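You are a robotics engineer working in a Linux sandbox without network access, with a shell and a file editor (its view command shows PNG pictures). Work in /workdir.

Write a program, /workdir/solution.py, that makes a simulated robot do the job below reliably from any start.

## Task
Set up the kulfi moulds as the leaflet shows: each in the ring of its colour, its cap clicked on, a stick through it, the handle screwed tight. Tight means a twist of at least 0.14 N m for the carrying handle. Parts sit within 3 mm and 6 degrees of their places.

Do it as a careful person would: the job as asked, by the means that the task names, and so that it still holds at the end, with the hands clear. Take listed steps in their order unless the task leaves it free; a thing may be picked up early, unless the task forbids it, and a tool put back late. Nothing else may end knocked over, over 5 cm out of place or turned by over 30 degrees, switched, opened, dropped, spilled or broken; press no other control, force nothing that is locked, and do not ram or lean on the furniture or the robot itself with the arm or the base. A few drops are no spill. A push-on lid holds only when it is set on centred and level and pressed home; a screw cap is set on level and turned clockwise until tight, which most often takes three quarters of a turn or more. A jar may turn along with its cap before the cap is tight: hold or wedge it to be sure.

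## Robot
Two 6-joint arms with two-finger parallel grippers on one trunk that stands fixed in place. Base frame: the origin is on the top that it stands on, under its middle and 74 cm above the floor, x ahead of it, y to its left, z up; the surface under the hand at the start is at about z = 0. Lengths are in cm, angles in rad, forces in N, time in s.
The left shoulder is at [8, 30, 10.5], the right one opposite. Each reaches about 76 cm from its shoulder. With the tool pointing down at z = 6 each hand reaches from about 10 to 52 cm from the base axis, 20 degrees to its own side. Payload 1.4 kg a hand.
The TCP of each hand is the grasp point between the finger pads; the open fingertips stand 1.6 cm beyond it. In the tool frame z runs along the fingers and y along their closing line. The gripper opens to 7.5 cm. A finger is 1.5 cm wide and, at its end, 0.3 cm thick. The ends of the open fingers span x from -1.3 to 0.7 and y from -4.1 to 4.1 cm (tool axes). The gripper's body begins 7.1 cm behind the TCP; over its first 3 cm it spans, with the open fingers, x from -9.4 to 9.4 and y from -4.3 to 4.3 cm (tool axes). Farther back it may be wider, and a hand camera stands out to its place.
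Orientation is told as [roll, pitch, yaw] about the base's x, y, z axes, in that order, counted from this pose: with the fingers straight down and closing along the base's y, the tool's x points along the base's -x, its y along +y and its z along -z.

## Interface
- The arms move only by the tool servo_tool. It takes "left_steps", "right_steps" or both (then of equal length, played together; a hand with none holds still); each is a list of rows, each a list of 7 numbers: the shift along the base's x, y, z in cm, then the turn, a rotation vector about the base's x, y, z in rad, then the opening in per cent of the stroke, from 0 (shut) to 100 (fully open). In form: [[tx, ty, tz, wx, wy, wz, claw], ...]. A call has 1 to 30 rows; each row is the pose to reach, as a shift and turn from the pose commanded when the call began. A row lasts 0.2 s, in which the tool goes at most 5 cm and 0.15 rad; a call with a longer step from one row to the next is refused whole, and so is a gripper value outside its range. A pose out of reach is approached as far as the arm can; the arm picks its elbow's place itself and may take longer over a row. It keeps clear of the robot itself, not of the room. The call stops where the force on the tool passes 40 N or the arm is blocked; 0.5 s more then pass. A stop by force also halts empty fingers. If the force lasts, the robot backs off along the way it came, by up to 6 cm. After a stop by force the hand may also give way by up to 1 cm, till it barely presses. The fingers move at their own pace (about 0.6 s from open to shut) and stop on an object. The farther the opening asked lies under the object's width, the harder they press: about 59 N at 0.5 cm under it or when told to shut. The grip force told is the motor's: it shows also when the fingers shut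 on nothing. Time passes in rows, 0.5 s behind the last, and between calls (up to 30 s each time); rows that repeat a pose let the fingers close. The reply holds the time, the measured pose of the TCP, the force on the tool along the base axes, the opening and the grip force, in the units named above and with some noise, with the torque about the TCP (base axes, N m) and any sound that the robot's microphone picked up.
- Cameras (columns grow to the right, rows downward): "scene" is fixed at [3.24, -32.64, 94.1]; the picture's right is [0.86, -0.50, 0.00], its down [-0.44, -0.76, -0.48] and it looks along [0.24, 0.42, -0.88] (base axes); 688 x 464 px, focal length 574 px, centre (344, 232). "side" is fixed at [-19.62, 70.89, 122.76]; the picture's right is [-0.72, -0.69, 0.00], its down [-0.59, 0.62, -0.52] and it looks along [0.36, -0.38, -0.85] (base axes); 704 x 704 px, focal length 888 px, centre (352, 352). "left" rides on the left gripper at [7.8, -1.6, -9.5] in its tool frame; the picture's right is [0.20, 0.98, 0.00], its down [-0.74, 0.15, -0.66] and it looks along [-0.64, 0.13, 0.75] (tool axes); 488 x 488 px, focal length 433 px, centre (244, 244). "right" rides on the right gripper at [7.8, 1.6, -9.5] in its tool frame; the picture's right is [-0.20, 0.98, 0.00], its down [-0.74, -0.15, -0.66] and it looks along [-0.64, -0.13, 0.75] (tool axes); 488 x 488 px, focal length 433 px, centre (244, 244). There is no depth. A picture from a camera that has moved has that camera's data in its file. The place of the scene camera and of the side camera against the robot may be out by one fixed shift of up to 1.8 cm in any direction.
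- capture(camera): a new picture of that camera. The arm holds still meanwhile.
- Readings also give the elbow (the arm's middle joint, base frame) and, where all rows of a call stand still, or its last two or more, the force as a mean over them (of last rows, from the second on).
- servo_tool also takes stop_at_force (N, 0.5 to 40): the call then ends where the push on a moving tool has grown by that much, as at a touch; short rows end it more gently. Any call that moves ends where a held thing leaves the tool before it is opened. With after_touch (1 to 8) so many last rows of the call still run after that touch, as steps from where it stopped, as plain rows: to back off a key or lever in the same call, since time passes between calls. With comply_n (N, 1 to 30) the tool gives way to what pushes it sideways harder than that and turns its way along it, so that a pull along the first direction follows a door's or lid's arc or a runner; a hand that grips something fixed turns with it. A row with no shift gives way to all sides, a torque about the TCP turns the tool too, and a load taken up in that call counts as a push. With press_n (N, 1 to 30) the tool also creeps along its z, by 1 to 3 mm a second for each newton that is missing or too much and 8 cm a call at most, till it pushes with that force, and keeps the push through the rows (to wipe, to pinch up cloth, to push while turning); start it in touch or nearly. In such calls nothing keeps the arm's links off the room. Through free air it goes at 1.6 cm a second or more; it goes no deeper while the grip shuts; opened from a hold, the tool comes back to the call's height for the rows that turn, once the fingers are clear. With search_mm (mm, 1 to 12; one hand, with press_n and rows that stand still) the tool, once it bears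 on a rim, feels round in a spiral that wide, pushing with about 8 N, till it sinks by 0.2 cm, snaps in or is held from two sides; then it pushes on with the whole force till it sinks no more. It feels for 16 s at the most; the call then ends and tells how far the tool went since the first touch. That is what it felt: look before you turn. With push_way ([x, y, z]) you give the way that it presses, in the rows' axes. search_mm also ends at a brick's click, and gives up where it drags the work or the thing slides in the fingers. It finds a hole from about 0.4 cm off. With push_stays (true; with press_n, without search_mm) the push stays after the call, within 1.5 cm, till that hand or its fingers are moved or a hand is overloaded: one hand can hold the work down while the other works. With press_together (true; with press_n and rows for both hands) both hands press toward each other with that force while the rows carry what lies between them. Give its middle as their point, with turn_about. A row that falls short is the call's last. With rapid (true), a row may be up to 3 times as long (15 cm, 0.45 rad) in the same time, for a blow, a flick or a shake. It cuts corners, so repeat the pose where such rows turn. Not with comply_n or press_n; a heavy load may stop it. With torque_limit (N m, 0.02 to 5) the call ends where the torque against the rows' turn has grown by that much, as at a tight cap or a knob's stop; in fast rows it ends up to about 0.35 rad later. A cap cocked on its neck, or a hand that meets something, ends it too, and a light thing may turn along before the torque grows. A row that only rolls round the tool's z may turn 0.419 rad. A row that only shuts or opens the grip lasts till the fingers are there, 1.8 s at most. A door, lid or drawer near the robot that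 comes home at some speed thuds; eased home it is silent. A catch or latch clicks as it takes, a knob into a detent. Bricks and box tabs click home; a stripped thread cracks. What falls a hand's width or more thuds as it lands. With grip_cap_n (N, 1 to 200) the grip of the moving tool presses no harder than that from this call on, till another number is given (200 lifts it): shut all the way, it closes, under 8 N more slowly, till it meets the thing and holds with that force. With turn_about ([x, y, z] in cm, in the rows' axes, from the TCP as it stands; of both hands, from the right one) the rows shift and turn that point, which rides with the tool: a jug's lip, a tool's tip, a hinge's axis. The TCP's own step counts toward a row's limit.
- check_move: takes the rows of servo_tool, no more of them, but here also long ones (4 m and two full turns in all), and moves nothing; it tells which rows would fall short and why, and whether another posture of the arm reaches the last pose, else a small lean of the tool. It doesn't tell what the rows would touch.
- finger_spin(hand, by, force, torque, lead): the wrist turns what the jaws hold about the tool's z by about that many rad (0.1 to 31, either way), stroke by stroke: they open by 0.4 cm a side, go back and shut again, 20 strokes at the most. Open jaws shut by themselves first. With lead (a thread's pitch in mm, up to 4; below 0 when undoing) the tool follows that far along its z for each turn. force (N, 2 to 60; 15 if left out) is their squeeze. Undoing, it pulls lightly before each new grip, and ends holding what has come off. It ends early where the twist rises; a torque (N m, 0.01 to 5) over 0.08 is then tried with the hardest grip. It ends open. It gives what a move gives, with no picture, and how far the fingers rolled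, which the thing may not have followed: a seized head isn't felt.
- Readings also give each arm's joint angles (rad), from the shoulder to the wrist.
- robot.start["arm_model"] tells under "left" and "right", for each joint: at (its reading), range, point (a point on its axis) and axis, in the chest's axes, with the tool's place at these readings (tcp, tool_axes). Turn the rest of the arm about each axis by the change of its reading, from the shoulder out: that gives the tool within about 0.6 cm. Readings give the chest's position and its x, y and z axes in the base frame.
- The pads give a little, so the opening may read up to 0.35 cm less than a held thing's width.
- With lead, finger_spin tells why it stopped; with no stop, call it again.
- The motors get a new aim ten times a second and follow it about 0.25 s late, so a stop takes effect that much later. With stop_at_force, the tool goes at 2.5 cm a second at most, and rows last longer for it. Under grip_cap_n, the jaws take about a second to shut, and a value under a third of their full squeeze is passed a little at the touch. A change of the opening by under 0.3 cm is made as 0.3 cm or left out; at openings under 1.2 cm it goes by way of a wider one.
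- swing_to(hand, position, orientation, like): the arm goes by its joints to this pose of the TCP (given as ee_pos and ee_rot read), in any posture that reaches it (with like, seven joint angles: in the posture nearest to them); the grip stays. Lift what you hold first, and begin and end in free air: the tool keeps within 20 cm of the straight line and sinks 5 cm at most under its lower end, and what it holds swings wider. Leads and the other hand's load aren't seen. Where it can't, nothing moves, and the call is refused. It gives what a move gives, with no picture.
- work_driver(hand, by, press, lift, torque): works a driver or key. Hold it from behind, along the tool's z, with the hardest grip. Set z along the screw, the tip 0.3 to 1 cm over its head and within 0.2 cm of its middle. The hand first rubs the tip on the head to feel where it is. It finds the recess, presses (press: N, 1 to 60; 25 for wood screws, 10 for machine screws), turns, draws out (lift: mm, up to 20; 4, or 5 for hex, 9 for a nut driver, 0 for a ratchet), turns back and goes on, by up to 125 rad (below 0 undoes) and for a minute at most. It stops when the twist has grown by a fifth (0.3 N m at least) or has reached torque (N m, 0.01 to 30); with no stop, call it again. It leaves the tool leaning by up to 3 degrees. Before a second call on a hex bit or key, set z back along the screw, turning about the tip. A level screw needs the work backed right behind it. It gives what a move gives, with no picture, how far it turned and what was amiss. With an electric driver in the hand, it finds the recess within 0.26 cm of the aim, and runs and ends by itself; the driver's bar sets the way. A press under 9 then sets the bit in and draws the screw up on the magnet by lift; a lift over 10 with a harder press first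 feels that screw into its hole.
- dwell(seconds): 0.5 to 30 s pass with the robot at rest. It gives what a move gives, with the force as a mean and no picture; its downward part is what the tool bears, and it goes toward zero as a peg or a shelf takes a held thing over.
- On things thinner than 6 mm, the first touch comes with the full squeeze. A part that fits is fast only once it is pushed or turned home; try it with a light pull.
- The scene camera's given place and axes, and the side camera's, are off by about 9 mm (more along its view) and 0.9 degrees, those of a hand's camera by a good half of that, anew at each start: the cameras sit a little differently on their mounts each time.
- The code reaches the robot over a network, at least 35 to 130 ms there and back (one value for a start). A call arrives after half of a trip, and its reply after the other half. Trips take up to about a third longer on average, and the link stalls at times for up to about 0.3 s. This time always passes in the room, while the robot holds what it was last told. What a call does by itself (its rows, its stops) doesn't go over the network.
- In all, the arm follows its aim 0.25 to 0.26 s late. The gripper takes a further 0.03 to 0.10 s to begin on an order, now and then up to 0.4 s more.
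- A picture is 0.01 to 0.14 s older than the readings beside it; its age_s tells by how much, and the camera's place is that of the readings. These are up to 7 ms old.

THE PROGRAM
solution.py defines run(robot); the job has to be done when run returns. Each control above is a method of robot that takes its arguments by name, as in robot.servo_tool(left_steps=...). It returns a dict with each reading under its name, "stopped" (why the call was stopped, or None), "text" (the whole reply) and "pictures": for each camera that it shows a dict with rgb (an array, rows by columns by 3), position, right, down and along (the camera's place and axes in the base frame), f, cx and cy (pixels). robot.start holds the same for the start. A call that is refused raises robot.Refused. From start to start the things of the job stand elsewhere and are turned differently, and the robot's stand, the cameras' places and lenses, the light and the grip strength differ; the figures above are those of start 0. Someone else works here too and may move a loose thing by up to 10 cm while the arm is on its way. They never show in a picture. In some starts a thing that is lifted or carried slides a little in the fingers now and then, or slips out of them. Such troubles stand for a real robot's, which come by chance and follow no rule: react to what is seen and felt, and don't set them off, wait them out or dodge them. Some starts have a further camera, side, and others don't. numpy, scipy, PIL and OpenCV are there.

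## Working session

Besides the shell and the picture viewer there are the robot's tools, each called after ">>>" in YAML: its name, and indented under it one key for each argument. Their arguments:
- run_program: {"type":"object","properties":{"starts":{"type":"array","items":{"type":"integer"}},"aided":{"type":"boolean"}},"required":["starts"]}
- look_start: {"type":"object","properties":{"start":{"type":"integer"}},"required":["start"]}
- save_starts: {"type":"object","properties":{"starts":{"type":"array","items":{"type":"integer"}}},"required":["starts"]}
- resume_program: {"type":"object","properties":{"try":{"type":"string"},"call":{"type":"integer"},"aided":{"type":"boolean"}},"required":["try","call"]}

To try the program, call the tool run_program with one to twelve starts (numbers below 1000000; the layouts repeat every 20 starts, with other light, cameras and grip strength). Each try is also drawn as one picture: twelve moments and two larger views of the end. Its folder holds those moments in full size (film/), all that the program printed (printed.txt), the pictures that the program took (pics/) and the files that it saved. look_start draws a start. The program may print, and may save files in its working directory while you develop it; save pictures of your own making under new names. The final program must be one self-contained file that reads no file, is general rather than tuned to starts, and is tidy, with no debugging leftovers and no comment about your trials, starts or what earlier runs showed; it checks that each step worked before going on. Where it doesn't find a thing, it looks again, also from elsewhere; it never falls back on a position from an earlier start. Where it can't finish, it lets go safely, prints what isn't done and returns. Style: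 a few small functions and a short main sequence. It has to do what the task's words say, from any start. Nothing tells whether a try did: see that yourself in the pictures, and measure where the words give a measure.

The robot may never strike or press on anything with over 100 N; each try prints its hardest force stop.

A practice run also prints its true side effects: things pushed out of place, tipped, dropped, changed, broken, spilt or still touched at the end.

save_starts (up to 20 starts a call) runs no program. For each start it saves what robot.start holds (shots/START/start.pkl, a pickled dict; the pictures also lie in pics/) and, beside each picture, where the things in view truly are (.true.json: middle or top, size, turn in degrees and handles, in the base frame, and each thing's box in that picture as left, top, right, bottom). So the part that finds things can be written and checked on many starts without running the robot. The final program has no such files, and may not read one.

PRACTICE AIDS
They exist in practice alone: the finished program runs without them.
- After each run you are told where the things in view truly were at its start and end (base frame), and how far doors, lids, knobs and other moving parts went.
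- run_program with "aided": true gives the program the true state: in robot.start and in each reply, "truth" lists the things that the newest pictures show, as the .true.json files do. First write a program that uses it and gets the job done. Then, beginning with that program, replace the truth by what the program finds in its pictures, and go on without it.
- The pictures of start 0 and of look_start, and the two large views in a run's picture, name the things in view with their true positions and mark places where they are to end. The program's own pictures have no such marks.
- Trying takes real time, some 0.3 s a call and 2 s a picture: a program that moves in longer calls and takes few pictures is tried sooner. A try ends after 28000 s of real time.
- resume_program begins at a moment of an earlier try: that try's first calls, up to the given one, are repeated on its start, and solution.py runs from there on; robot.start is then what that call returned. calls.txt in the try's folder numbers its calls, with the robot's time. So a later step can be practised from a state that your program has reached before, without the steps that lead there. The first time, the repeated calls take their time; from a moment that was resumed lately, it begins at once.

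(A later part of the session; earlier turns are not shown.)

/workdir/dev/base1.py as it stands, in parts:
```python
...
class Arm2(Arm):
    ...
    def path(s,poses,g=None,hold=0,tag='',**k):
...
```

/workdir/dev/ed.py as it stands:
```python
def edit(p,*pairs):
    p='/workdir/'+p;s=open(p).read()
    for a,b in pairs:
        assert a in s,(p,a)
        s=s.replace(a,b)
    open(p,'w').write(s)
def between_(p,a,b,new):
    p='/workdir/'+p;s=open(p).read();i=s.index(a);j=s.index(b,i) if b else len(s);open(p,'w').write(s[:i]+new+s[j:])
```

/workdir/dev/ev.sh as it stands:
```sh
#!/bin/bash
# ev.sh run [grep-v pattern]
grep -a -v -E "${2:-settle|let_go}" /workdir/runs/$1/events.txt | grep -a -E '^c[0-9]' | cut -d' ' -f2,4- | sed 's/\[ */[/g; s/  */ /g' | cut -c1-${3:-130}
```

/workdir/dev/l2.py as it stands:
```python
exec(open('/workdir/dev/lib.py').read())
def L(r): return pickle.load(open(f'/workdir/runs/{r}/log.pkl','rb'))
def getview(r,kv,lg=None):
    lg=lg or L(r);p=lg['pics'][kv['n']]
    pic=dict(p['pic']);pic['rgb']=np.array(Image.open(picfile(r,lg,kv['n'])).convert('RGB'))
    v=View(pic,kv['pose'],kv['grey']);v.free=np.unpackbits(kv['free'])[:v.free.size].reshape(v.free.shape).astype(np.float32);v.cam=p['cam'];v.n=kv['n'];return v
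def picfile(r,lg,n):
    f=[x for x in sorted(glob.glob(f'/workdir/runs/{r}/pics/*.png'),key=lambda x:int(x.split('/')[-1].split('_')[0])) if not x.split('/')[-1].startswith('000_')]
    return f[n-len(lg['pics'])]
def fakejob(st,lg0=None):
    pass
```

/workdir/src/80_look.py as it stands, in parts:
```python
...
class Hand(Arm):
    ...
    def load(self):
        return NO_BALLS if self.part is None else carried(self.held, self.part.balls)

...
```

```bash
cd /workdir && dev/ev.sh 027_start28 "settle|let_go|^c[0-9]+ p[0-9]+ t[0-9]+ (fit|search|cal|press)" 170 | head -190
```

```text
p27 MOVE 0 call 73 pink mould left 0.6 False 0.2
p28 .spot pink mould e[-0.13 0.11 -0.05] 0/0
p29 .spot pink mould e[-0.05 -0.1 -0.07] 0/0
p29 .take pink mould left cost 0.6 tilt 25 w 4.11 held [-0.41 0. 7.12]
p30 .find_seat [-0.17 0.13 1.59 1.22 0.05 -0.35] tilt 15
p31 miss [-0.01 0.12 5.61] [0.45 0.18]
p31 enter [-0.12 0. 3.71] [0.2 0.2 1. ]
p31 MOVE 1 call 99 white mould left 0.6 False 0.1
p32 .spot white mould e[-0.18 -0.14 -0.06] 1/0
p33 .spot white mould e[-0.05 -0.23 -0.06] 1/0
p33 .take white mould left cost 0.6 tilt 25 w 4.11 held [-0.16 0. 7.42]
p34 .find_seat [-0.54 -0.48 2.1 1.11 -0.04 -0.03] tilt 26
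p35 miss [-0.03 -0.01 5.59] [-0.3 -0.19]
p35 enter [-0.23 0.12 3.5 ] [0.9 -1.6 1.2]
p35 MOVE 2 call 131 blue mould left 0.6 False 0.1
p36 .spot blue mould e[-0.16 0.09 0.15] 1/0
p37 .spot blue mould e[-0.1 -0.08 0.13] 1/0
p37 .take blue mould left cost 0.6 tilt 25 w 4.18 held [-0.26 0. 7.44]
p38 .find_seat [-0.09 -0.35 2.03 1.08 0.01 -0.11] tilt 25
p39 miss [0.05 0.11 5.59] [0.08 -0.1 ]
p39 enter [0.04 0.04 3.83] [-0.2 0.2 1.4]
p39 MOVE 3 call 157 yellow mould left 0.6 False 0.1
p40 .spot yellow mould e[0.02 -0.24 -0.22] 0/0
p41 .spot yellow mould e[0.06 -0.33 -0.28] 0/0
p41 .take yellow mould left cost 0.6 tilt 25 w 4.14 held [-0.2 0. 7.24]
p42 .find_seat [-0.52 -0.01 1.57 1.36 -0.05 -0.02] tilt 15
p43 miss [0.02 0.03 5.54] [-0.51 -1.22]
p43 enter [-0.21 0.18 3.56] [-0.2 -0.2 0.2]
p43 MOVE 4 call 185 green mould left 1.5 False 0.1
p44 .spot green mould e[-0.11 -0.29 -0.18] 1/0
p45 .spot green mould e[0.06 -0.36 -0.18] 1/0
p45 .take green mould left cost 1.5 tilt 25 w 4.18 held [-0.23 0. 7.39]
p46 .find_seat [-0.31 0.45 1.17 1.49 -0.01 -0.33] tilt 5
p47 miss [-0.3 0.29 5.96] [0.58 -1.47]
p48 miss [0.09 0.05 5.92] [-0.35 -2.11]
p48 enter [0.12 -0.02 3.76] [-0.5 -0.2 0. ]
p48 MOVE 5 call 214 orange mould left 2.2 False 0.0
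p49 .spot orange mould e[0.14 -0.28 -0.27] 1/0
p50 .spot orange mould e[0.14 -0.33 -0.27] 1/0
p50 .take orange mould left cost 2.2 tilt 15 w 4.16 held [-0.11 0. 7.37]
p51 .find_seat [-0.33 -0.21 1.9 1.4 0.21 -1.22] tilt 15
p52 miss [-0.03 0.01 5.68] [-0.21 0.37]
p52 enter [-0.04 0.04 3.65] [2.2 -0.5 0.5]
p57 inspect pink mould 0.75 0.99 [0.03 0.01 -0.06]
p57 inspect blue mould 0.72 0.99 [0.09 0.13 -0.25]
p57 inspect orange mould 0.74 0.77 [0.02 0.19 -0.32]
p57 inspect white mould 0.77 0.78 [-0.09 0.14 0.01]
p57 inspect yellow mould 0.77 0.79 [0.05 0. -0.04]
p57 inspect green mould 0.69 0.99 [0.07 -0.06 -0.16]
p57 MOVE 7 call 251 handle left 6.8 [21.72 55.35 1.85] 1.1
p58 FAILED the handle isn't where it was
p58 MOVE 8 call 255 orange cap left 2.8 False 0.3
p59 .spot orange cap 
p60 .spot orange cap 
p60 .take orange cap left cost 2.8 tilt 10 w 4.93 held [-0.4 0. 1.64]
p61 .find_seat [-0.25 -0.19 1.93 1.3 -0.15 0.61] tilt 10
p62 miss [0.07 0.25 11.07] [-0.16 0.57]
p63 miss [0.02 0.03 11.06] [0.16 1.09]
p63 enter [-0.03 0.06 8.91] [1.5 0.2 0.8]
p63 ## None ['heard: snap']
p63 MOVE 9 call 285 white cap left 3.1 False 0.2
p64 .spot white cap 
p65 .spot white cap 
p65 .take white cap left cost 3.1 tilt 10 w 5.02 held [-0.31 0. 1.56]
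p66 .find_seat [-0.51 -0.11 1.86 1.25 -0.08 0.17] tilt 10
p67 miss [0.06 0.12 10.96] [0.11 0.27]
p67 enter [0.02 0.09 8.87] [0.8 0. 2.1]
p67 ## None ['heard: snap']
p67 MOVE 10 call 318 pink cap left 3.5 False 0.2
p68 .spot pink cap e[0.6 0.06 0.32] 21/21
p69 .spot pink cap e[0.81 0.11 0.3 ] 21/21
p69 .take pink cap left cost 3.5 tilt 10 w 4.91 held [-0.45 0. 1.73]
p70 .find_seat [-0.16 0.25 1.46 1.3 -0.13 0.52] tilt 10
p71 miss [-0.38 0.22 11.18] [1.37 0.6 ]
p72 miss [0.17 -0.04 10.94] [1.77 0.8 ]
p73 miss [-0.05 0. 10.95] [2.31 0.54]
p73 enter [-0.1 0.07 8.98] [0.1 -0.3 1.2]
p73 ## None ['heard: snap']
p73 MOVE 11 call 362 green cap left 3.9 False 0.1
p74 .spot green cap e[0.35 0.18 0.5 ] 1/0
p75 .spot green cap e[0.39 0.14 0.54] 1/0
p75 .take green cap left cost 3.9 tilt 21 w 5.04 held [-0.5 0. 1.62]
p76 .find_seat [-0.3 0.21 1.57 1.15 -0.28 0.71] tilt 19
p77 miss [0.09 0.23 11.18] [-0.18 0.03]
p78 miss [0.05 0.02 11.15] [0.41 0.21]
p78 enter [0.07 0.08 8.86] [1. 0.8 6.5]
p78 ## None ['heard: snap']
p78 MOVE 12 call 395 yellow cap right 4.3 False 0.1
p79 .spot yellow cap e[0.48 -0.36 -0.19] 0/0
p80 .spot yellow cap e[0.51 -0.33 -0.19] 0/0
p80 .take yellow cap right cost 4.3 tilt 29 w 5.04 held [-0.73 0. 1.58]
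p81 .find_seat [1.07 0.81 0.64 1.32 -0.34 0.69] tilt 30
p82 miss [0.11 0.31 11.26] [0.27 -0.29]
p83 miss [-0.01 -0.07 11.24] [0.1 0.34]
p83 enter [0.33 0.45 9.53] [2.1 4.1 4.1]
p84 miss [-0.03 -0.1 11.17] [0.84 0.29]
p84 enter [0.39 0.4 9.34] [2.3 4.2 3.5]
p85 miss [-0.01 -0.33 11.3 ] [10.88 3.87]
p86 miss [-0.11 -0.05 10.86] [2.49 1.59]
p87 miss [-0.16 -0.08 10.85] [-2.04 0.09]
p88 miss [-0.08 0.14 11.19] [-0.05 -0.25]
p89 miss [0.09 0.08 10.94] [2.4 0.61]
p89 enter [0.46 0.46 9.55] [1.3 4. 2. ]
p90 miss [-0.23 -0.09 10.89] [5.3 1.64]
p91 miss [0.28 0.17 10.86] [0.41 -0.35]
p92 miss [-0.23 0.09 10.89] [-0.31 0.55]
p93 miss [0.3 0.01 11.08] [-1.15 0.01]
p94 miss [0.26 -0.03 11.33] [-2.01 -0.13]
p94 enter [0.2 0.41 9.52] [0.2 0.4 2.1]
p94 FAILED the yellow cap doesn't go in
p95 .find_seat [0.88 0.46 1.4 0.62 0.5 -0.47] tilt 48
p96 miss [0.36 -0.07 11.32] [-0.83 -0.88]
p97 miss [-0.02 0.03 11.45] [-0.19 -0.6 ]
p97 enter [0.17 0.2 9.52] [0.3 0.1 1.8]
p98 miss [-0.02 0.28 11.16] [0.16 0.26]
p99 miss [0.05 0.04 11.03] [-0.42 0.9 ]
p99 enter [0.09 0.44 9.5 ] [1. 1.4 2.6]
p100 miss [-0.26 0.14 11. ] [0.51 0.39]
p101 miss [0.04 0.04 10.96] [-0.44 0.76]
p101 enter [0.11 0.37 9.51] [1.2 0.5 1. ]
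p102 miss [0.03 0.01 10.93] [-0.17 0.07]
p102 enter [0.01 0.21 9.51] [-0.4 0.1 2.2]
p102 FAILED the yellow cap doesn't go in
p103 .find_seat [0.87 0.42 1.45 0.56 0.51 -0.46] tilt 51
p104 miss [-0.16 -0.08 11.35] [0.01 -0.65]
p105 miss [0.07 -0.06 11.16] [0.26 0.02]
p105 enter [0.15 0.27 9.52] [-0.3 -0.5 1.3]
p106 miss [0.01 0.09 10.94] [-0.21 0.06]
p106 enter [-0.09 0.22 9.41] [-0.3 0.2 2. ]
p107 miss [-0.21 0.1 11.23] [0.07 -0.08]
p108 miss [0.05 -0.03 11.32] [-0.34 0.22]
p108 enter [0.14 0.26 9.52] [0.4 0. 2.6]
p109 miss [-0.04 0.2 11.16] [0.05 -0.05]
p110 miss [0. -0.35 10.94] [0.02 2.32]
p111 miss [-0.02 -0.02 11.2 ] [-0. 1.44]
p111 enter [0.17 0.23 9.47] [-0.9 0.1 0.5]
p111 FAILED the yellow cap doesn't go in
p111 FAILED the yellow cap can't be put there as it is held
p149 MOVE 13 call 627 blue cap left 4.3 False 0.0
p150 .spot blue cap 
p151 .spot blue cap 
p151 .take blue cap left cost 4.3 tilt 40 w 4.95 held [-0.71 0. 1.6 ]
p152 .find_seat [-0.08 -0.49 2.26 0.71 0.02 -0.07] tilt 41
p153 miss [-0.01 0.11 11.22] [-0.22 -0.33]
p153 enter [0.12 0.04 8.83] [0.4 0.5 3.2]
p153 ## None ["left hand out of reach, approached as far as the arm can: row 3 (row 3: the arm would meet the robot's body; short by 0.6 cm and 0.017 rad)"]
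p153 FAILED the left arm was stopped: out of reach
p182 FAILED the place for the blue cap can't be made out
p207 FAILED the place for the blue cap can't be made out
p207 FAILED the blue cap can't be put there as it is held
p207 ## None ['heard: thud']
p246 MOVE 14 call 867 blue cap left 2.3 False 0.0
p247 .spot blue cap 
p248 .spot blue cap 
p248 .take blue cap left cost 2.3 tilt 10 w 5.04 held [-0.38 0. 1.71]
p274 FAILED the place for the blue cap can't be made out
p306 FAILED the place for the blue cap can't be made out
p328 FAILED the place for the blue cap can't be made out
p368 MOVE 15 call 1152 blue cap left 2.4 False 0.0
p369 .spot blue cap 
p370 .spot blue cap 
p370 .take blue cap left cost 2.4 tilt 9 w 5.02 held [-0.56 0. 1.6 ]
p399 FAILED the place for the blue cap can't be made out
p428 FAILED the place for the blue cap can't be made out
p455 FAILED the place for the blue cap can't be made out
p496 MOVE 16 call 1450 blue cap left 2.4 False 0.0
p497 .spot blue cap 
p498 .spot blue cap 
p498 .take blue cap left cost 2.4 tilt 9 w 5.04 held [-0.55 0. 1.55]
p527 FAILED the place for the blue cap can't be made out
p556 FAILED the place for the blue cap can't be made out
p582 FAILED the place for the blue cap can't be made out
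p622 MOVE 17 call 1742 blue cap left 2.4 False 0.0
p623 .spot blue cap 
p624 .spot blue cap 
p624 .take blue cap left cost 2.4 tilt 10 w 5.04 held [-0.49 0. 1.65]
p650 FAILED the place for the blue cap can't be made out
p673 FAILED the place for the blue cap can't be made out
p701 FAILED the place for the blue cap can't be made out
p741 MOVE 18 call 2018 blue cap left 2.4 False 0.0
p742 .spot blue cap 
p743 .spot blue cap 
p743 .take blue cap left cost 2.4 tilt 10 w 5.04 held [-0.45 0. 1.66]
p770 FAILED the place for the blue cap can't be made out
p789 FAILED the place for the blue cap can't be made out
p811 FAILED the place for the blue cap can't be made out
p851 MOVE 19 call 2269 blue cap left 2.4 False 0.0
p852 .spot blue cap 
p853 .spot blue cap 
p853 .take blue cap left cost 2.4 tilt 9 w 5.02 held [-0.48 0. 1.65]
```

View /workdir/runs/027_start28/film.png

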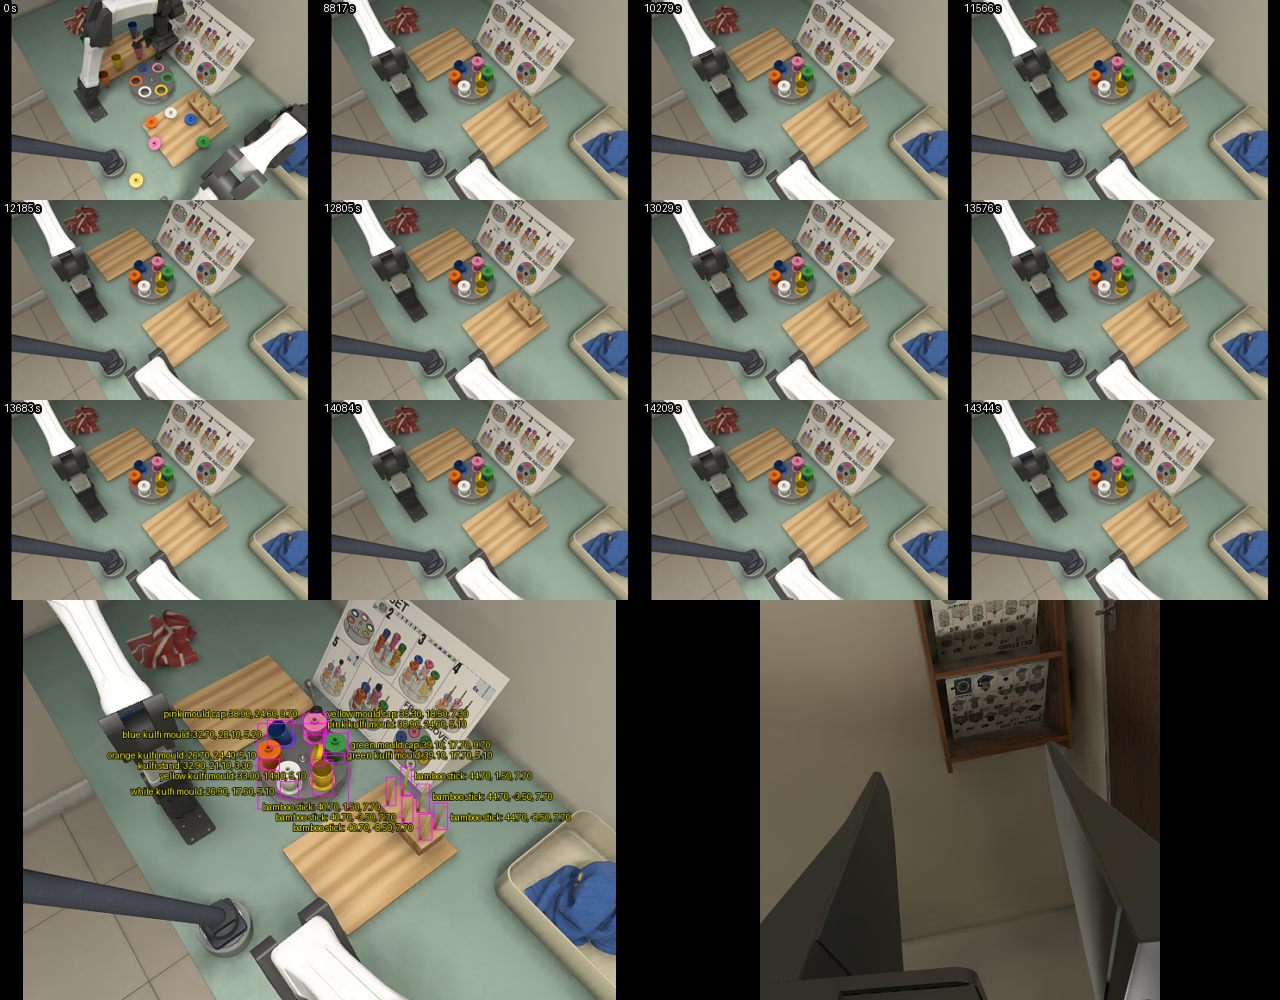

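```bash
cd /workdir && dev/ev.sh 027_start0 "settle|let_go|^c[0-9]+ p[0-9]+ t[0-9]+ (fit|search|cal|press)" 150 | grep -v -E "\.spot .* mould|\.take .* mould|enter|miss" | head -120; tail -1 runs/027_start0/events.txt; tail -1 runs/027_start28/events.txt; du -sh runs/027*; df -h /workdir | tail -1
```

```text
p38 MOVE 0 call 98 pink mould left 0.6 False 0.2
p41 .find_seat [-0.2 0.16 1.55 1.27 0.16 -0.78] tilt 15
p42 MOVE 1 call 130 yellow mould left 0.6 False 0.1
p45 .find_seat [-0.72 -0.02 1.74 1.24 0.35 -1.11] tilt 25
p46 MOVE 2 call 161 orange mould left 0.6 False 0.1
p49 .find_seat [-0.51 -0.41 2.03 1.33 0.34 -1.07] tilt 25
p50 MOVE 3 call 190 white mould left 0.8 False 0.1
p53 .find_seat [-0.49 -0.24 1.92 1.24 -0.13 0.3 ] tilt 15
p54 MOVE 4 call 221 blue mould left 0.7 False 0.1
p57 .find_seat [-0.04 0.11 1.61 1.38 -0.02 -0.11] tilt 4
p58 MOVE 5 call 246 green mould left 3.8 False 0.0
p61 .find_seat [-0.97 0.25 1.54 1.51 0.8 -1.8 ] tilt 48
p67 inspect pink mould 0.7 0.99 [0.09 -0.02 -0.17]
p67 inspect blue mould 0.68 0.79 [-0.04 0.07 -0.23]
p67 inspect orange mould 0.64 0.79 [0.08 -0.03 -0.15]
p67 inspect white mould 0.71 0.78 [-0.16 0.09 0.11]
p67 inspect yellow mould 0.71 0.79 [0.05 -0.01 -0. ]
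p67 inspect green mould 0.68 0.99 [0.14 0.05 -0.25]
p79 MOVE 7 call 295 handle left 3.2 False 0.0
p79 MOVE 8 call 322 pink cap left 2.5 False 0.3
p80 .spot pink cap e[0.14 0.48 0.23] 1/0
p81 .spot pink cap e[0.08 0.48 0.3 ] 1/0
p81 .take pink cap left cost 2.5 tilt 9 w 5.02 held [-0.35 0. 1.74]
p82 .find_seat [-0.17 0.27 1.45 1.37 -0.19 0.99] tilt 10
p84 ## None ['heard: snap']
p84 MOVE 9 call 359 orange cap left 2.6 False 0.2
p85 .spot orange cap 
p86 .spot orange cap 
p86 .take orange cap left cost 2.6 tilt 26 w 4.96 held [-0.4 0. 1.75]
p87 .find_seat [-0.23 -0.19 1.92 1.28 -0.06 0.06] tilt 10
p88 ## None ['heard: snap']
p88 MOVE 10 call 392 yellow cap left 3.2 False 0.1
p89 .spot yellow cap e[0.34 0.53 0.14] 1/0
p90 .spot yellow cap e[0.49 0.54 0.11] 1/0
p90 .take yellow cap left cost 3.2 tilt 29 w 4.99 held [-0.91 0. 1.67]
p91 .find_seat [-0.51 -0.17 1.95 0.88 -0.05 -0.05] tilt 30
p94 ## None ['heard: snap']
p94 MOVE 11 call 451 blue cap left 4.4 False 0.1
p95 .spot blue cap 
p96 .spot blue cap 
p96 .take blue cap left cost 4.4 tilt 40 w 4.99 held [-0.73 0. 1.67]
p97 .find_seat [-0.07 -0.5 2.24 0.71 0.01 -0.11] tilt 41
p99 ## None ["left hand out of reach, approached as far as the arm can: row 4 (row 4: the arm would meet the robot's body; short by 0.5 cm and 0.017 r
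p99 FAILED the left arm was stopped: out of reach
p125 FAILED the stand is nowhere to be seen
p141 FAILED the stand is nowhere to be seen
p142 MOVE 12 call 590 blue cap left 4.1 False 0.1
p143 .spot blue cap 
p144 .spot blue cap 
p144 .take blue cap left cost 4.1 tilt 41 w 4.99 held [-0.74 0. 1.67]
p158 FAILED the stand is nowhere to be seen
p173 FAILED the stand is nowhere to be seen
p188 FAILED the stand is nowhere to be seen
p189 MOVE 13 call 714 blue cap left 4.1 False 0.1
p190 .spot blue cap 
p191 .spot blue cap 
p191 .take blue cap left cost 4.1 tilt 40 w 4.99 held [-0.86 0. 1.71]
p205 FAILED the stand is nowhere to be seen
p218 FAILED the stand is nowhere to be seen
p233 FAILED the stand is nowhere to be seen
p234 MOVE 14 call 833 blue cap left 4.2 False 0.1
p235 .spot blue cap 
p236 .spot blue cap 
p236 .take blue cap left cost 4.2 tilt 40 w 4.99 held [-0.83 0. 1.66]
p258 FAILED the stand is nowhere to be seen
p273 FAILED the stand is nowhere to be seen
p286 FAILED the stand is nowhere to be seen
p287 MOVE 15 call 972 blue cap left 4.3 False 0.1
p288 .spot blue cap 
p289 .spot blue cap 
p289 .take blue cap left cost 4.3 tilt 40 w 4.93 held [-1.05 0. 1.74]
p312 FAILED the stand is nowhere to be seen
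p327 FAILED the stand is nowhere to be seen
p342 FAILED the stand is nowhere to be seen
p343 MOVE 16 call 1113 blue cap left 4.5 False 0.1
p344 .spot blue cap 
p345 .spot blue cap 
p345 .take blue cap left cost 4.5 tilt 40 w 4.96 held [-0.67 0. 1.65]
p359 FAILED the stand is nowhere to be seen
p374 FAILED the stand is nowhere to be seen
p397 FAILED the stand is nowhere to be seen
p398 MOVE 17 call 1253 blue cap left 4.8 False 0.1
p399 FAILED the blue cap isn't where it was
p415 MOVE 18 call 1255 white cap right 5.7 False 0.1
p416 .spot white cap 
p417 .spot white cap 
p417 .take white cap right cost 5.7 tilt 48 w 4.93 held [-0.67 0. 1.61]
p418 .find_seat [1.12 0.79 0.66 1.2 0.3 -0.64] tilt 30
p423 ## None ['heard: snap']
p441 MOVE 19 call 1356 green cap right 6.3 False 0.0
p442 .spot green cap e[-0. 0.14 -0.13] 11/11
p442 FAILED the green cap can't be taken as planned
p458 MOVE 20 call 1397 green cap right 4.9 [14. 10.93 0. ] 0.8
p459 .spot green cap e[0.01 0.03 0.1 ] 11/11
p460 .spot green cap e[0.02 0.05 0.13] 11/11
p460 .take green cap right cost 4.9 tilt 6 w 4.84 held [-1.26 0. 1.32]
p460 FAILED the green cap can't be put there as it is held
p480 MOVE 21 call 1457 green cap right 6.4 False 0.0
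p481 .spot green cap e[-0.06 -0.19 -0.15] 11/11
p481 FAILED the green cap can't be taken as planned
p498 MOVE 22 call 1502 green cap right 4.8 [14. 10.93 0. ] 0.8
p499 .spot green cap e[-0.04 -0.11 0.14] 11/11
p500 .spot green cap e[-0.07 0.07 0.09] 11/11
p500 .take green cap right cost 4.8 tilt 5 w 5.02 held [-0.85 0. 1.07]
p500 FAILED the green cap can't be put there as it is held
p517 MOVE 23 call 1564 green cap right 6.4 False 0.0
p518 .spot green cap e[0. -0.17 -0.13] 11/11
p519 .spot green cap e[0. 0.18 -0.15] 11/11
p519 FAILED the green cap can't be taken as planned
p535 MOVE 24 call 1606 green cap right 4.7 [14. 10.93 0. ] 0.7
p536 .spot green cap e[-0.06 0.16 0.09] 11/11
p537 .spot green cap e[-0.07 0.22 0.04] 11/11
p537 .take green cap right cost 4.7 tilt 9 w 5.02 held [-0.63 0. 1.32]
p537 FAILED the green cap can't be put there as it is held
p557 MOVE 25 call 1660 green cap right 8.2 False 0.0
p558 FAILED the green cap isn't where it was
p574 MOVE 26 call 1702 green cap right 6.2 False 0.0
p575 .spot green cap e[0.04 -0.23 -0.09] 11/12
p575 FAILED the green cap can't be taken as planned
p590 MOVE 27 call 1741 green cap right 4.8 [14. 10.93 0. ] 0.8
c2132 p728 t4195 cpu 135
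c6434 p2605 t14344 cpu 505
256M	runs/027_start0
1.1G	runs/027_start28
/dev/vda        252G  3.8G   78G   5% /
```

```bash
cd /workdir && cat dev/vm.py dev/zoom.py dev/off.py; grep -a -E "^c[0-9]+ p(5[78]|8[0-4]) " runs/027_start28/events.txt | cut -c1-200 | sed 's/\[ */[/g; s/  */ /g'
```

```text
# usage: vm.py run pic [pic...]  -> v/m.png
exec(open('/workdir/dev/l2.py').read())
def marked(r,n,lg,k=1.0,mask=False):
    im=np.array(Image.open(picfile(r,lg,n)).convert('RGB'));im=cv2.resize(im,None,fx=k,fy=k,interpolation=cv2.INTER_CUBIC);t=f'{r} p{n}'
    for m,col in zip([m for m in lg['marks'] if m['view'] and m['view']['n']==n],[(255,0,0),(0,255,255),(255,255,0),(255,0,255)]*3):
        for p in (m['uv']+.5)*k-.5:
            if abs(p).max()<5000: cv2.circle(im,tuple(np.round(p).astype(int).tolist()),1,col,-1)
        t+=f"\n{m['shape']} m{m['merit']:.2f} s{m['support']:.2f}"
        last=m
    if mask and '\n' in t:
        f=np.unpackbits(last['view']['free'])[:488*488].reshape(488,488);f=cv2.resize(f,None,fx=k,fy=k,interpolation=cv2.INTER_NEAREST)
        for c in cv2.findContours(f,cv2.RETR_LIST,cv2.CHAIN_APPROX_SIMPLE)[0]: cv2.polylines(im,[c],True,(0,255,0),1)
    return label(Image.fromarray(im),t)
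if __name__=='__main__':
    ims=[];k=float(sys.argv[1]);cols=int(sys.argv[2])
    for a in sys.argv[3:]:
        if 'start' in a: r=a;lg=L(r)
        else: ims.append(marked(r,int(a.rstrip('m')),lg,k,a.endswith('m')))
    w,h=max(i.size[0] for i in ims),max(i.size[1] for i in ims);out=Image.new('RGB',(w*cols,h*((len(ims)-1)//cols+1)))
    for i,im in enumerate(ims): out.paste(im,(i%cols*w,i//cols*h))
    out.save('/workdir/v/m.png')
# zoom.py run radius scale shape n n n...  (crop round the first point of the last mark of that shape; plain above, marked below)
exec(open('/workdir/dev/l2.py').read())
r,R,k,name=sys.argv[1],int(sys.argv[2]),float(sys.argv[3]),sys.argv[4];lg=L(r);N=list(map(int,sys.argv[5:]));w=int(2*R*k)
out=Image.new('RGB',(w*len(N),2*w))
for i,n in enumerate(N):
    m=[m for m in lg['marks'] if m['view'] and m['view']['n']==n and m['shape']==name][-1]
    v=getview(r,m['view'],lg);c=np.round(v.pixels(pos(m['pose'])[None])[0]).astype(int)
    im=np.array(Image.fromarray(v.rgb).crop((c[0]-R,c[1]-R,c[0]+R,c[1]+R)).resize((w,w),Image.BICUBIC));im=((im/255.)**.75*255).astype('uint8');out.paste(Image.fromarray(im),(i*w,0))
    for p in (m['uv']-c+R+.5)*k-.5: cv2.circle(im,tuple(np.round(p).astype(int).tolist()),1,(255,0,0),-1)
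    out.paste(Image.fromarray(im),(i*w,w))
out.save('/workdir/v/m.png')
exec(open('/workdir/dev/l2.py').read())
def ev(*a): pass
def checkpoint(j): pass
def offline(run,k):
    S=pickle.load(open(f'/workdir/runs/{run}/states.pkl','rb'));st=S[k]
    job=Job.__new__(Job);sc=job.scene=Scene();job.corrections=st['corr']
    sc.stand,sc.spots=st['stand'],st['spots']
    for n in('boards','fixtures','clutter'): setattr(sc,n,[Solid(*x) for x in st[n]])
    for p,d in zip(sc.parts,st['parts']): vars(p).update(d)
    job.hands=[]
    for side,d,d0 in zip(('left','right'),st['hands'],S[0]['hands']):
        h=Hand.__new__(Hand);h.side=side;h.nominal=BASES[side];c=h.camera=HandCamera.__new__(HandCamera);c.arm=h;c.mount,c.told,c.grey=d['mount'],d['told'],d['grey']
        h.q,h.width,h.base,h.offset,h.aim,h.opening,h.held,h.lookouts=d['q'],d['width'],d['base'],d['offset'],d['aim'],d['opening'],d['held'],d0['lookouts']
        h.part=None if d['part'] is None else sc.parts[d['part']];h.parking=np.array([1.4 if side=='left' else -1.4,-.4,1.3,1.1,0,0]);job.hands.append(h)
    return job
def tiltof(P): return np.round(np.arccos(np.clip(abs(P[...,2,2]),0,1))/DEG)
c251 p57 t440 fit ? stand f0.00 s0.75 n830 [0.01 -0.3 -0.07] [-0.1 0.5 -0.5]
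c251 p57 t440 fit Mould.top pink f0.99 s0.75 n472 [-0.17 -0.2 -0.06] [-1.4 1.3 -0. ]
c251 p57 t440 fit Mould.top pink f0.99 s0.75 n472 [-0.17 -0.2 -0.06] [-1.4 1.3 -0. ]
c251 p57 t440 fit Mould.top pink f0.99 s0.75 n472 [-0.17 -0.2 -0.06] [-1.4 1.3 -0. ]
c251 p57 t440 fit Mould.top pink f0.99 s0.75 n472 [-0.17 -0.2 -0.06] [-1.4 1.3 -0. ]
c251 p57 t440 fit Mould.top pink f0.99 s0.75 n472 [-0.17 -0.2 -0.06] [-1.4 1.3 -0. ]
c251 p57 t440 inspect pink mould 0.75 0.99 [0.03 0.01 -0.06]
c251 p57 t440 fit Mould.top blue f0.99 s0.72 n447 [-0.02 -0.36 -0.24] [-3.2 0.7 -0. ]
c251 p57 t440 fit Mould.top blue f0.99 s0.72 n447 [-0.02 -0.36 -0.24] [-3.2 0.7 -0. ]
c251 p57 t440 fit Mould.top blue f0.99 s0.72 n447 [-0.02 -0.36 -0.24] [-3.2 0.7 -0. ]
c251 p57 t440 fit Mould.top blue f0.99 s0.72 n447 [-0.02 -0.36 -0.24] [-3.2 0.7 -0. ]
c251 p57 t440 fit Mould.top blue f0.99 s0.72 n447 [-0.02 -0.36 -0.24] [-3.2 0.7 -0. ]
c251 p57 t440 inspect blue mould 0.72 0.99 [0.09 0.13 -0.25]
c251 p57 t440 fit Mould.top orange f0.77 s0.74 n323 [-0.24 -0.27 -0.31] [-3. 1.7 -0. ]
c251 p57 t440 fit Mould.top orange f0.77 s0.74 n323 [-0.24 -0.27 -0.31] [-3. 1.7 -0. ]
c251 p57 t440 fit Mould.top orange f0.77 s0.74 n323 [-0.24 -0.27 -0.31] [-3. 1.7 -0. ]
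c251 p57 t440 fit Mould.top orange f0.77 s0.74 n323 [-0.24 -0.27 -0.31] [-3. 1.7 -0. ]
c251 p57 t440 fit Mould.top orange f0.77 s0.74 n323 [-0.24 -0.27 -0.31] [-3. 1.7 -0. ]
c251 p57 t440 inspect orange mould 0.74 0.77 [0.02 0.19 -0.32]
c251 p57 t440 fit Mould.top white f0.78 s0.77 n313 [-0.06 0.17 0.01] [0.1 -0.1 -0. ]
c251 p57 t440 fit Mould.top white f0.78 s0.77 n313 [-0.06 0.17 0.01] [0.1 -0.1 -0. ]
c251 p57 t440 fit Mould.top white f0.78 s0.77 n313 [-0.06 0.17 0.01] [0.1 -0.1 -0. ]
c251 p57 t440 fit Mould.top white f0.78 s0.77 n313 [-0.06 0.17 0.01] [0.1 -0.1 -0. ]
c251 p57 t440 fit Mould.top white f0.78 s0.77 n313 [-0.06 0.17 0.01] [0.1 -0.1 -0. ]
c251 p57 t440 inspect white mould 0.77 0.78 [-0.09 0.14 0.01]
c251 p57 t440 fit Mould.top yellow f0.79 s0.77 n385 [0.15 0.02 -0.04] [0.1 -0.7 0. ]
c251 p57 t440 fit Mould.top yellow f0.79 s0.77 n385 [0.15 0.02 -0.04] [0.1 -0.7 0. ]
c251 p57 t440 fit Mould.top yellow f0.79 s0.77 n385 [0.15 0.02 -0.04] [0.1 -0.7 0. ]
c251 p57 t440 fit Mould.top yellow f0.79 s0.77 n385 [0.15 0.02 -0.04] [0.1 -0.7 0. ]
c251 p57 t440 fit Mould.top yellow f0.79 s0.77 n385 [0.15 0.02 -0.04] [0.1 -0.7 0. ]
c251 p57 t440 inspect yellow mould 0.77 0.79 [0.05 0. -0.04]
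c251 p57 t440 fit Mould.top green f0.99 s0.69 n457 [-0.06 -0.4 -0.16] [-2.2 0.9 0. ]
c251 p57 t440 fit Mould.top green f0.99 s0.69 n457 [-0.06 -0.4 -0.16] [-2.2 0.9 0. ]
c251 p57 t440 fit Mould.top green f0.99 s0.69 n457 [-0.06 -0.4 -0.16] [-2.2 0.9 0. ]
c251 p57 t440 fit Mould.top green f0.99 s0.69 n457 [-0.06 -0.4 -0.16] [-2.2 0.9 0. ]
c251 p57 t440 fit Mould.top green f0.99 s0.69 n457 [-0.06 -0.4 -0.16] [-2.2 0.9 0. ]
c251 p57 t440 inspect green mould 0.69 0.99 [0.07 -0.06 -0.16]
c251 p57 t440 MOVE 7 call 251 handle left 6.8 [21.72 55.35 1.85] 1.1
c255 p58 t457 fit HANDLE white f0.91 s0.54 n140 [0.2 -0.29 0.45] [0.6 -0.3 -0.7]
c255 p58 t457 search handle 1 0.38 
c255 p58 t457 fit HANDLE white f0.91 s0.54 n140 [-0.19 -0.48 0.44] [1.2 -0.6 -0.1]
c255 p58 t457 search handle 1 0.23 
c255 p58 t457 FAILED the handle isn't where it was
c255 p58 t457 MOVE 8 call 255 orange cap left 2.8 False 0.3
c402 p80 t651 fit CAP yellow f0.99 s0.75 n127 [0.03 0.02 0. ] [-0.3 0.1 -0.1]
c402 p80 t651 .spot yellow cap e[0.51 -0.33 -0.19] 0/0
c403 p80 t653 .settle [-0. 0.11 -0.08 0.36 0.13 0.03] [0.2 -0.8 7.9]
c405 p80 t656 .take yellow cap right cost 4.3 tilt 29 w 5.04 held [-0.73 0. 1.58]
c407 p81 t663 fit CAP yellow f0.61 s0.83 n98 [-0.07 -0.01 0.18] [0. -0.4 -0. ]
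c407 p81 t663 fit Mould.top yellow f0.97 s0.78 n82 [0.04 -0.11 0. ] [-0. 0.7 0. ]
c407 p81 t663 .find_seat [1.07 0.81 0.64 1.32 -0.34 0.69] tilt 30
c413 p81 t668 .settle [-0.1 -0.29 -0.24 -0.57 0.13 0.06] [0.7 4.3 1.5]
c414 p82 t668 fit CAP yellow f0.62 s0.78 n98 [0.02 0.01 0.01] [0.1 0. -0. ]
c414 p82 t668 fit Mould.top yellow f0.94 s0.78 n71 [0.05 0.02 0.07] [0.2 -0.4 -0. ]
c414 p82 t668 miss [0.11 0.31 11.26] [0.27 -0.29]
c418 p82 t672 .settle [-0.04 0.03 -0.09 0.6 -0.4 0.05] [-1.4 -1.2 -1.8]
c419 p83 t672 fit CAP yellow f0.61 s0.80 n98 [0.03 0.03 -0.02] [-0.2 -0. 0.1]
c419 p83 t672 fit Mould.top yellow f0.91 s0.80 n69 [-0.06 0.05 -0.05] [-0.1 0.3 0. ]
c419 p83 t672 miss [-0.01 -0.07 11.24] [0.1 0.34]
c424 p83 t677 .settle [-0.17 -0.35 0.06 -0.71 0.22 -0.22] [2. 4. 1.6]
c425 p83 t679 enter [0.33 0.45 9.53] [2.1 4.1 4.1]
c430 p83 t684 .settle [0.01 0.06 -0.03 0.14 -0.17 0.05] [-0.3 -0.7 -0.5]
c431 p84 t684 fit CAP yellow f0.62 s0.79 n98 [0.01 -0.02 -0.02] [0. 0.8 -0. ]
c431 p84 t684 fit Mould.top yellow f0.91 s0.78 n69 [-0. -0.01 -0.03] [-0.2 0.1 0. ]
c431 p84 t684 miss [-0.03 -0.1 11.17] [0.84 0.29]
c436 p84 t689 .settle [-0.04 -0.02 0.02 0.26 -0.04 0.45] [0.3 1.1 0.5]
c437 p84 t690 enter [0.39 0.4 9.34] [2.3 4.2 3.5]
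c442 p84 t696 .settle [0.16 0.16 -0.16 0.33 -0.26 0.02] [-3.4 -3.6 -1.7]
```

```bash
cd /workdir && ls -l --time-style=full-iso runs/027_start28/*.* runs/027_start0/*.* solution.py | cut -c24-; ls -l --time-style=full-iso runs/027_start28/pics | sed -n '2p;100p;200p;1000p;3000p;$p'; ls -l --time-style=full-iso runs/027_start0/pics | sed -n '2p;100p;200p;$p'; ls -ld --time-style=full-iso runs/0[12]*/ | cut -c30-
```

```text
t    49391 1970-01-01 00:00:00.000000000 +0000 runs/027_start0/calls.txt
t    54553 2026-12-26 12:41:15.592206410 +0000 runs/027_start0/events.txt
t  1310367 1970-01-01 00:00:00.000000000 +0000 runs/027_start0/film.png
t 23365591 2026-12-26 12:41:15.583961152 +0000 runs/027_start0/log.pkl
t     1151 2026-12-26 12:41:15.447961146 +0000 runs/027_start0/printed.txt
t   103894 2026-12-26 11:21:05.302407580 +0000 runs/027_start0/solution.py
t   491236 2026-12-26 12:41:15.452930312 +0000 runs/027_start0/states.pkl
t   153075 1970-01-01 00:00:00.000000000 +0000 runs/027_start28/calls.txt
t   144859 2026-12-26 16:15:00.245967604 +0000 runs/027_start28/events.txt
t  1121066 1970-01-01 00:00:00.000000000 +0000 runs/027_start28/film.png
t 77070378 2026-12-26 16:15:00.224574251 +0000 runs/027_start28/log.pkl
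t     1433 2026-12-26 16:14:59.936574237 +0000 runs/027_start28/printed.txt
t   103894 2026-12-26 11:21:04.765872160 +0000 runs/027_start28/solution.py
t   524005 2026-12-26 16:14:59.940686570 +0000 runs/027_start28/states.pkl
t   103894 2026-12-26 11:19:40.112517587 +0000 solution.py
-rw-r--r-- 1 agent agent    194 1970-01-01 00:00:00.000000000 +0000 000_left.json
-rw-r--r-- 1 agent agent    199 1970-01-01 00:00:00.000000000 +0000 1038_left.json
-rw-r--r-- 1 agent agent    193 1970-01-01 00:00:00.000000000 +0000 1140_left.json
-rw-r--r-- 1 agent agent    198 1970-01-01 00:00:00.000000000 +0000 2048_left.json
-rw-r--r-- 1 agent agent    192 1970-01-01 00:00:00.000000000 +0000 4282_right.json
-rw-r--r-- 1 agent agent 372966 1970-01-01 00:00:00.000000000 +0000 999_right.png
-rw-r--r-- 1 agent agent    195 1970-01-01 00:00:00.000000000 +0000 000_left.json
-rw-r--r-- 1 agent agent    195 1970-01-01 00:00:00.000000000 +0000 1050_left.json
-rw-r--r-- 1 agent agent    197 1970-01-01 00:00:00.000000000 +0000 1155_right.json
-rw-r--r-- 1 agent agent 301389 1970-01-01 00:00:00.000000000 +0000 999_left.png
 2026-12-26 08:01:11.607157817 +0000 runs/010_start0/
 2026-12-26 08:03:02.595163123 +0000 runs/011_start0/
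 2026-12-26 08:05:16.431169521 +0000 runs/012_start0/
 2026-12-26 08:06:27.331172910 +0000 runs/013_start0/
 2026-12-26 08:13:28.403193040 +0000 runs/014_start0/
 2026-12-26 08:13:33.771193297 +0000 runs/014_start1/
 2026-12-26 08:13:12.579192284 +0000 runs/014_start12/
 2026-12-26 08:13:05.791191959 +0000 runs/014_start14/
 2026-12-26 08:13:28.507193045 +0000 runs/014_start3/
 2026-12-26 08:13:06.455191991 +0000 runs/014_start5/
 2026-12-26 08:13:29.575193096 +0000 runs/014_start7/
 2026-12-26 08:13:08.851192106 +0000 runs/014_start9/
 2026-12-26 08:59:49.827326010 +0000 runs/015_start21/
 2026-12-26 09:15:42.559371556 +0000 runs/015_start22/
 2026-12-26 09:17:07.979375640 +0000 runs/015_start24/
 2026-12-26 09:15:11.847370088 +0000 runs/015_start26/
 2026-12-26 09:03:01.819335188 +0000 runs/015_start28/
 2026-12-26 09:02:20.379333207 +0000 runs/015_start31/
 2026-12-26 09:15:42.987371577 +0000 runs/015_start33/
 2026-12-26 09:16:59.779375248 +0000 runs/015_start35/
 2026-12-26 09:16:52.679374909 +0000 runs/015_start36/
 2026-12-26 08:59:50.335326034 +0000 runs/015_start37/
 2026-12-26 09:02:03.507332401 +0000 runs/015_start38/
 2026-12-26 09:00:27.063327790 +0000 runs/015_start39/
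 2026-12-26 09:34:49.303426378 +0000 runs/016_start0/
 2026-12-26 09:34:49.315426379 +0000 runs/016_start28/
 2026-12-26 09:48:20.023465135 +0000 runs/017_start28/
 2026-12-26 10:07:11.627519233 +0000 runs/018_start28/
 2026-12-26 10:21:39.455560721 +0000 runs/019_start28/
 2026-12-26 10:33:37.307595039 +0000 runs/020_start28/
 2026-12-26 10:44:33.323626400 +0000 runs/021_start28/
 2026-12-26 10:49:53.935641728 +0000 runs/022_start28/
 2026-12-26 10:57:31.911663622 +0000 runs/023_start28/
 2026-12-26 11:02:31.403677939 +0000 runs/024_start28/
 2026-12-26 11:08:05.887693930 +0000 runs/025_start28/
 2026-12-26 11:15:01.207713785 +0000 runs/026_start28/
 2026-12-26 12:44:03.235969167 +0000 runs/027_start0/
 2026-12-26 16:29:24.780615582 +0000 runs/027_start28/
```

```bash
cd /workdir && python3 - <<'E'
import pickle
lg=pickle.load(open('runs/027_start28/log.pkl','rb'))
lg['calls']=lg['calls'][:1200];lg['pics']=lg['pics'][:380];lg['marks']=[m for m in lg['marks'] if m['view'] and m['view']['n']<380]
pickle.dump(lg,open('runs/027_start28/log.pkl','wb'))
E
python3 dev/vm.py 0.9 3 027_start28 58m 83m 150 153 154m 160m
```

```text
(no output)
```

View /workdir/v/m.png

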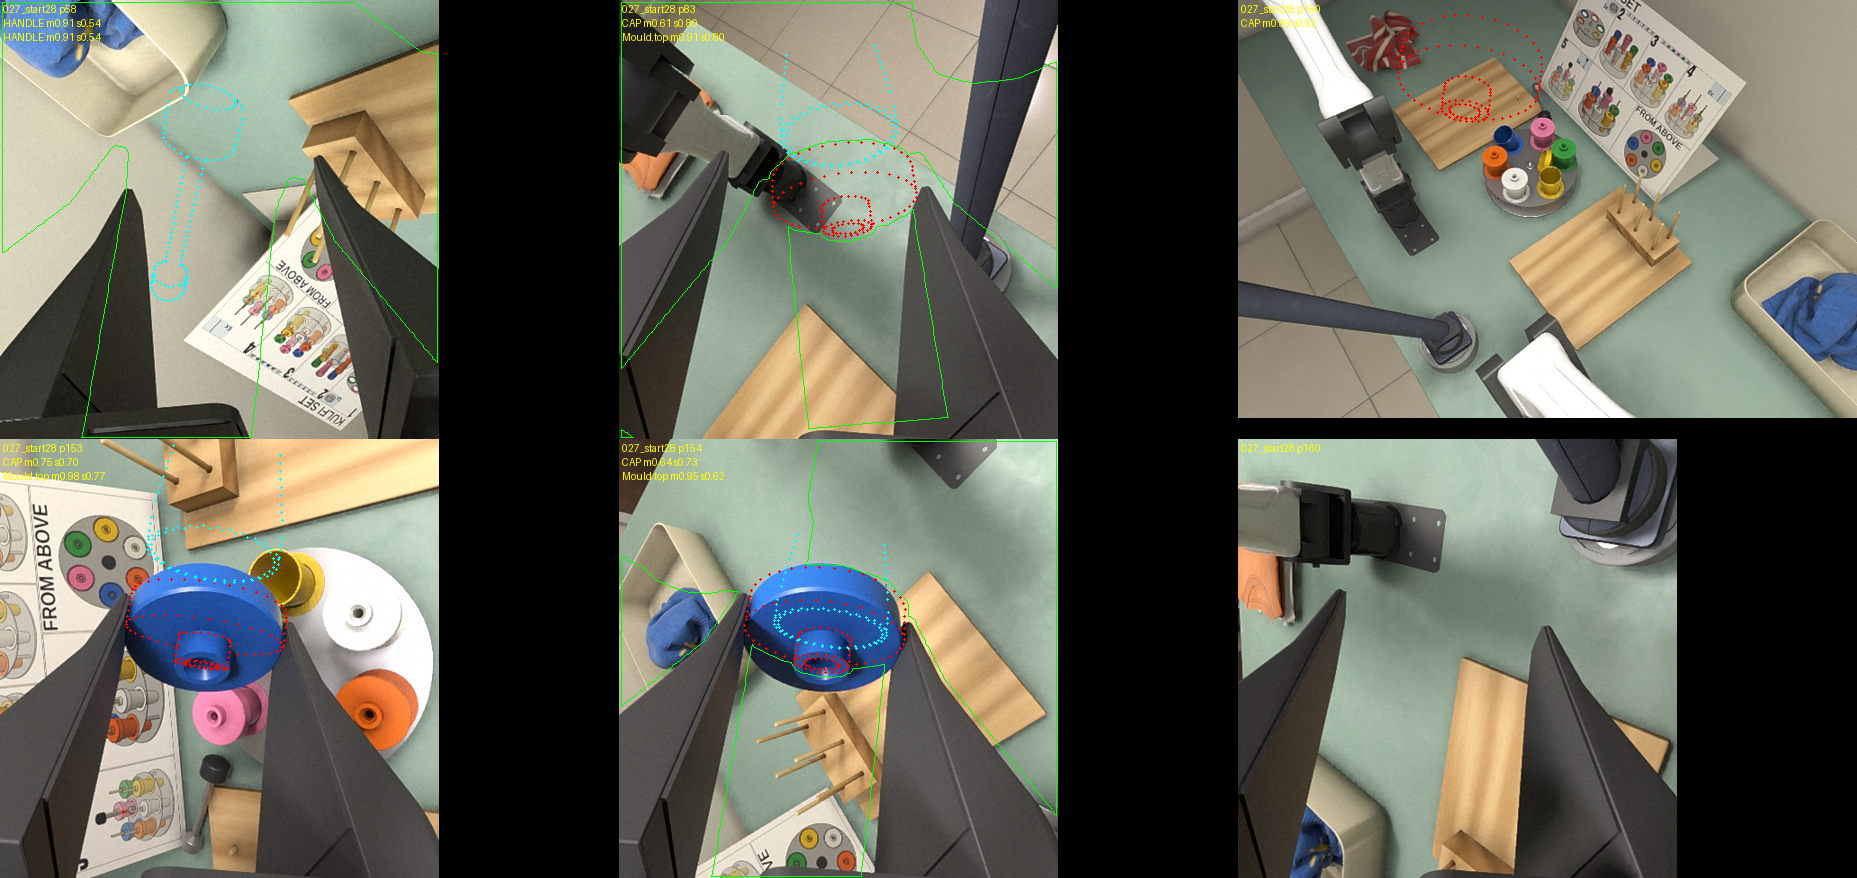

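```bash
cd /workdir && cat dev/l2.py; cat dev/ed.py
```

```text
exec(open('/workdir/dev/lib.py').read())
def L(r): return pickle.load(open(f'/workdir/runs/{r}/log.pkl','rb'))
def getview(r,kv,lg=None):
    lg=lg or L(r);p=lg['pics'][kv['n']]
    pic=dict(p['pic']);pic['rgb']=np.array(Image.open(picfile(r,lg,kv['n'])).convert('RGB'))
    v=View(pic,kv['pose'],kv['grey']);v.free=np.unpackbits(kv['free'])[:v.free.size].reshape(v.free.shape).astype(np.float32);v.cam=p['cam'];v.n=kv['n'];return v
def picfile(r,lg,n):
    f=[x for x in sorted(glob.glob(f'/workdir/runs/{r}/pics/*.png'),key=lambda x:int(x.split('/')[-1].split('_')[0])) if not x.split('/')[-1].startswith('000_')]
    return f[n-len(lg['pics'])]
def fakejob(st,lg0=None):
    pass
def edit(p,*pairs):
    p='/workdir/'+p;s=open(p).read()
    for a,b in pairs:
        assert a in s,(p,a)
        s=s.replace(a,b)
    open(p,'w').write(s)
def between_(p,a,b,new):
    p='/workdir/'+p;s=open(p).read();i=s.index(a);j=s.index(b,i) if b else len(s);open(p,'w').write(s[:i]+new+s[j:])
```

```bash
cd /workdir && python3 - <<'E'
exec(open('dev/ed.py').read())
between_('dev/l2.py','def picfile','def fakejob','''def picfile(r,lg,n):
    p=lg['pics'][n];f=f"/workdir/runs/{r}/pics/{p['call']:03d}_{p['cam']}.png"
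    if os.path.exists(f): return f
    f=[x for x in sorted(glob.glob(f'/workdir/runs/{r}/pics/*.png'),key=lambda x:int(x.split('/')[-1].split('_')[0])) if not x.split('/')[-1].startswith('000_')]
    return f[n-len(lg['pics'])]
''')
edit('dev/l2.py',("def L(r)","import os\ndef L(r)"))
E
python3 dev/vm.py 0.9 3 027_start28 58m 83m 84 153 154m 160m
```

```text
(no output)
```

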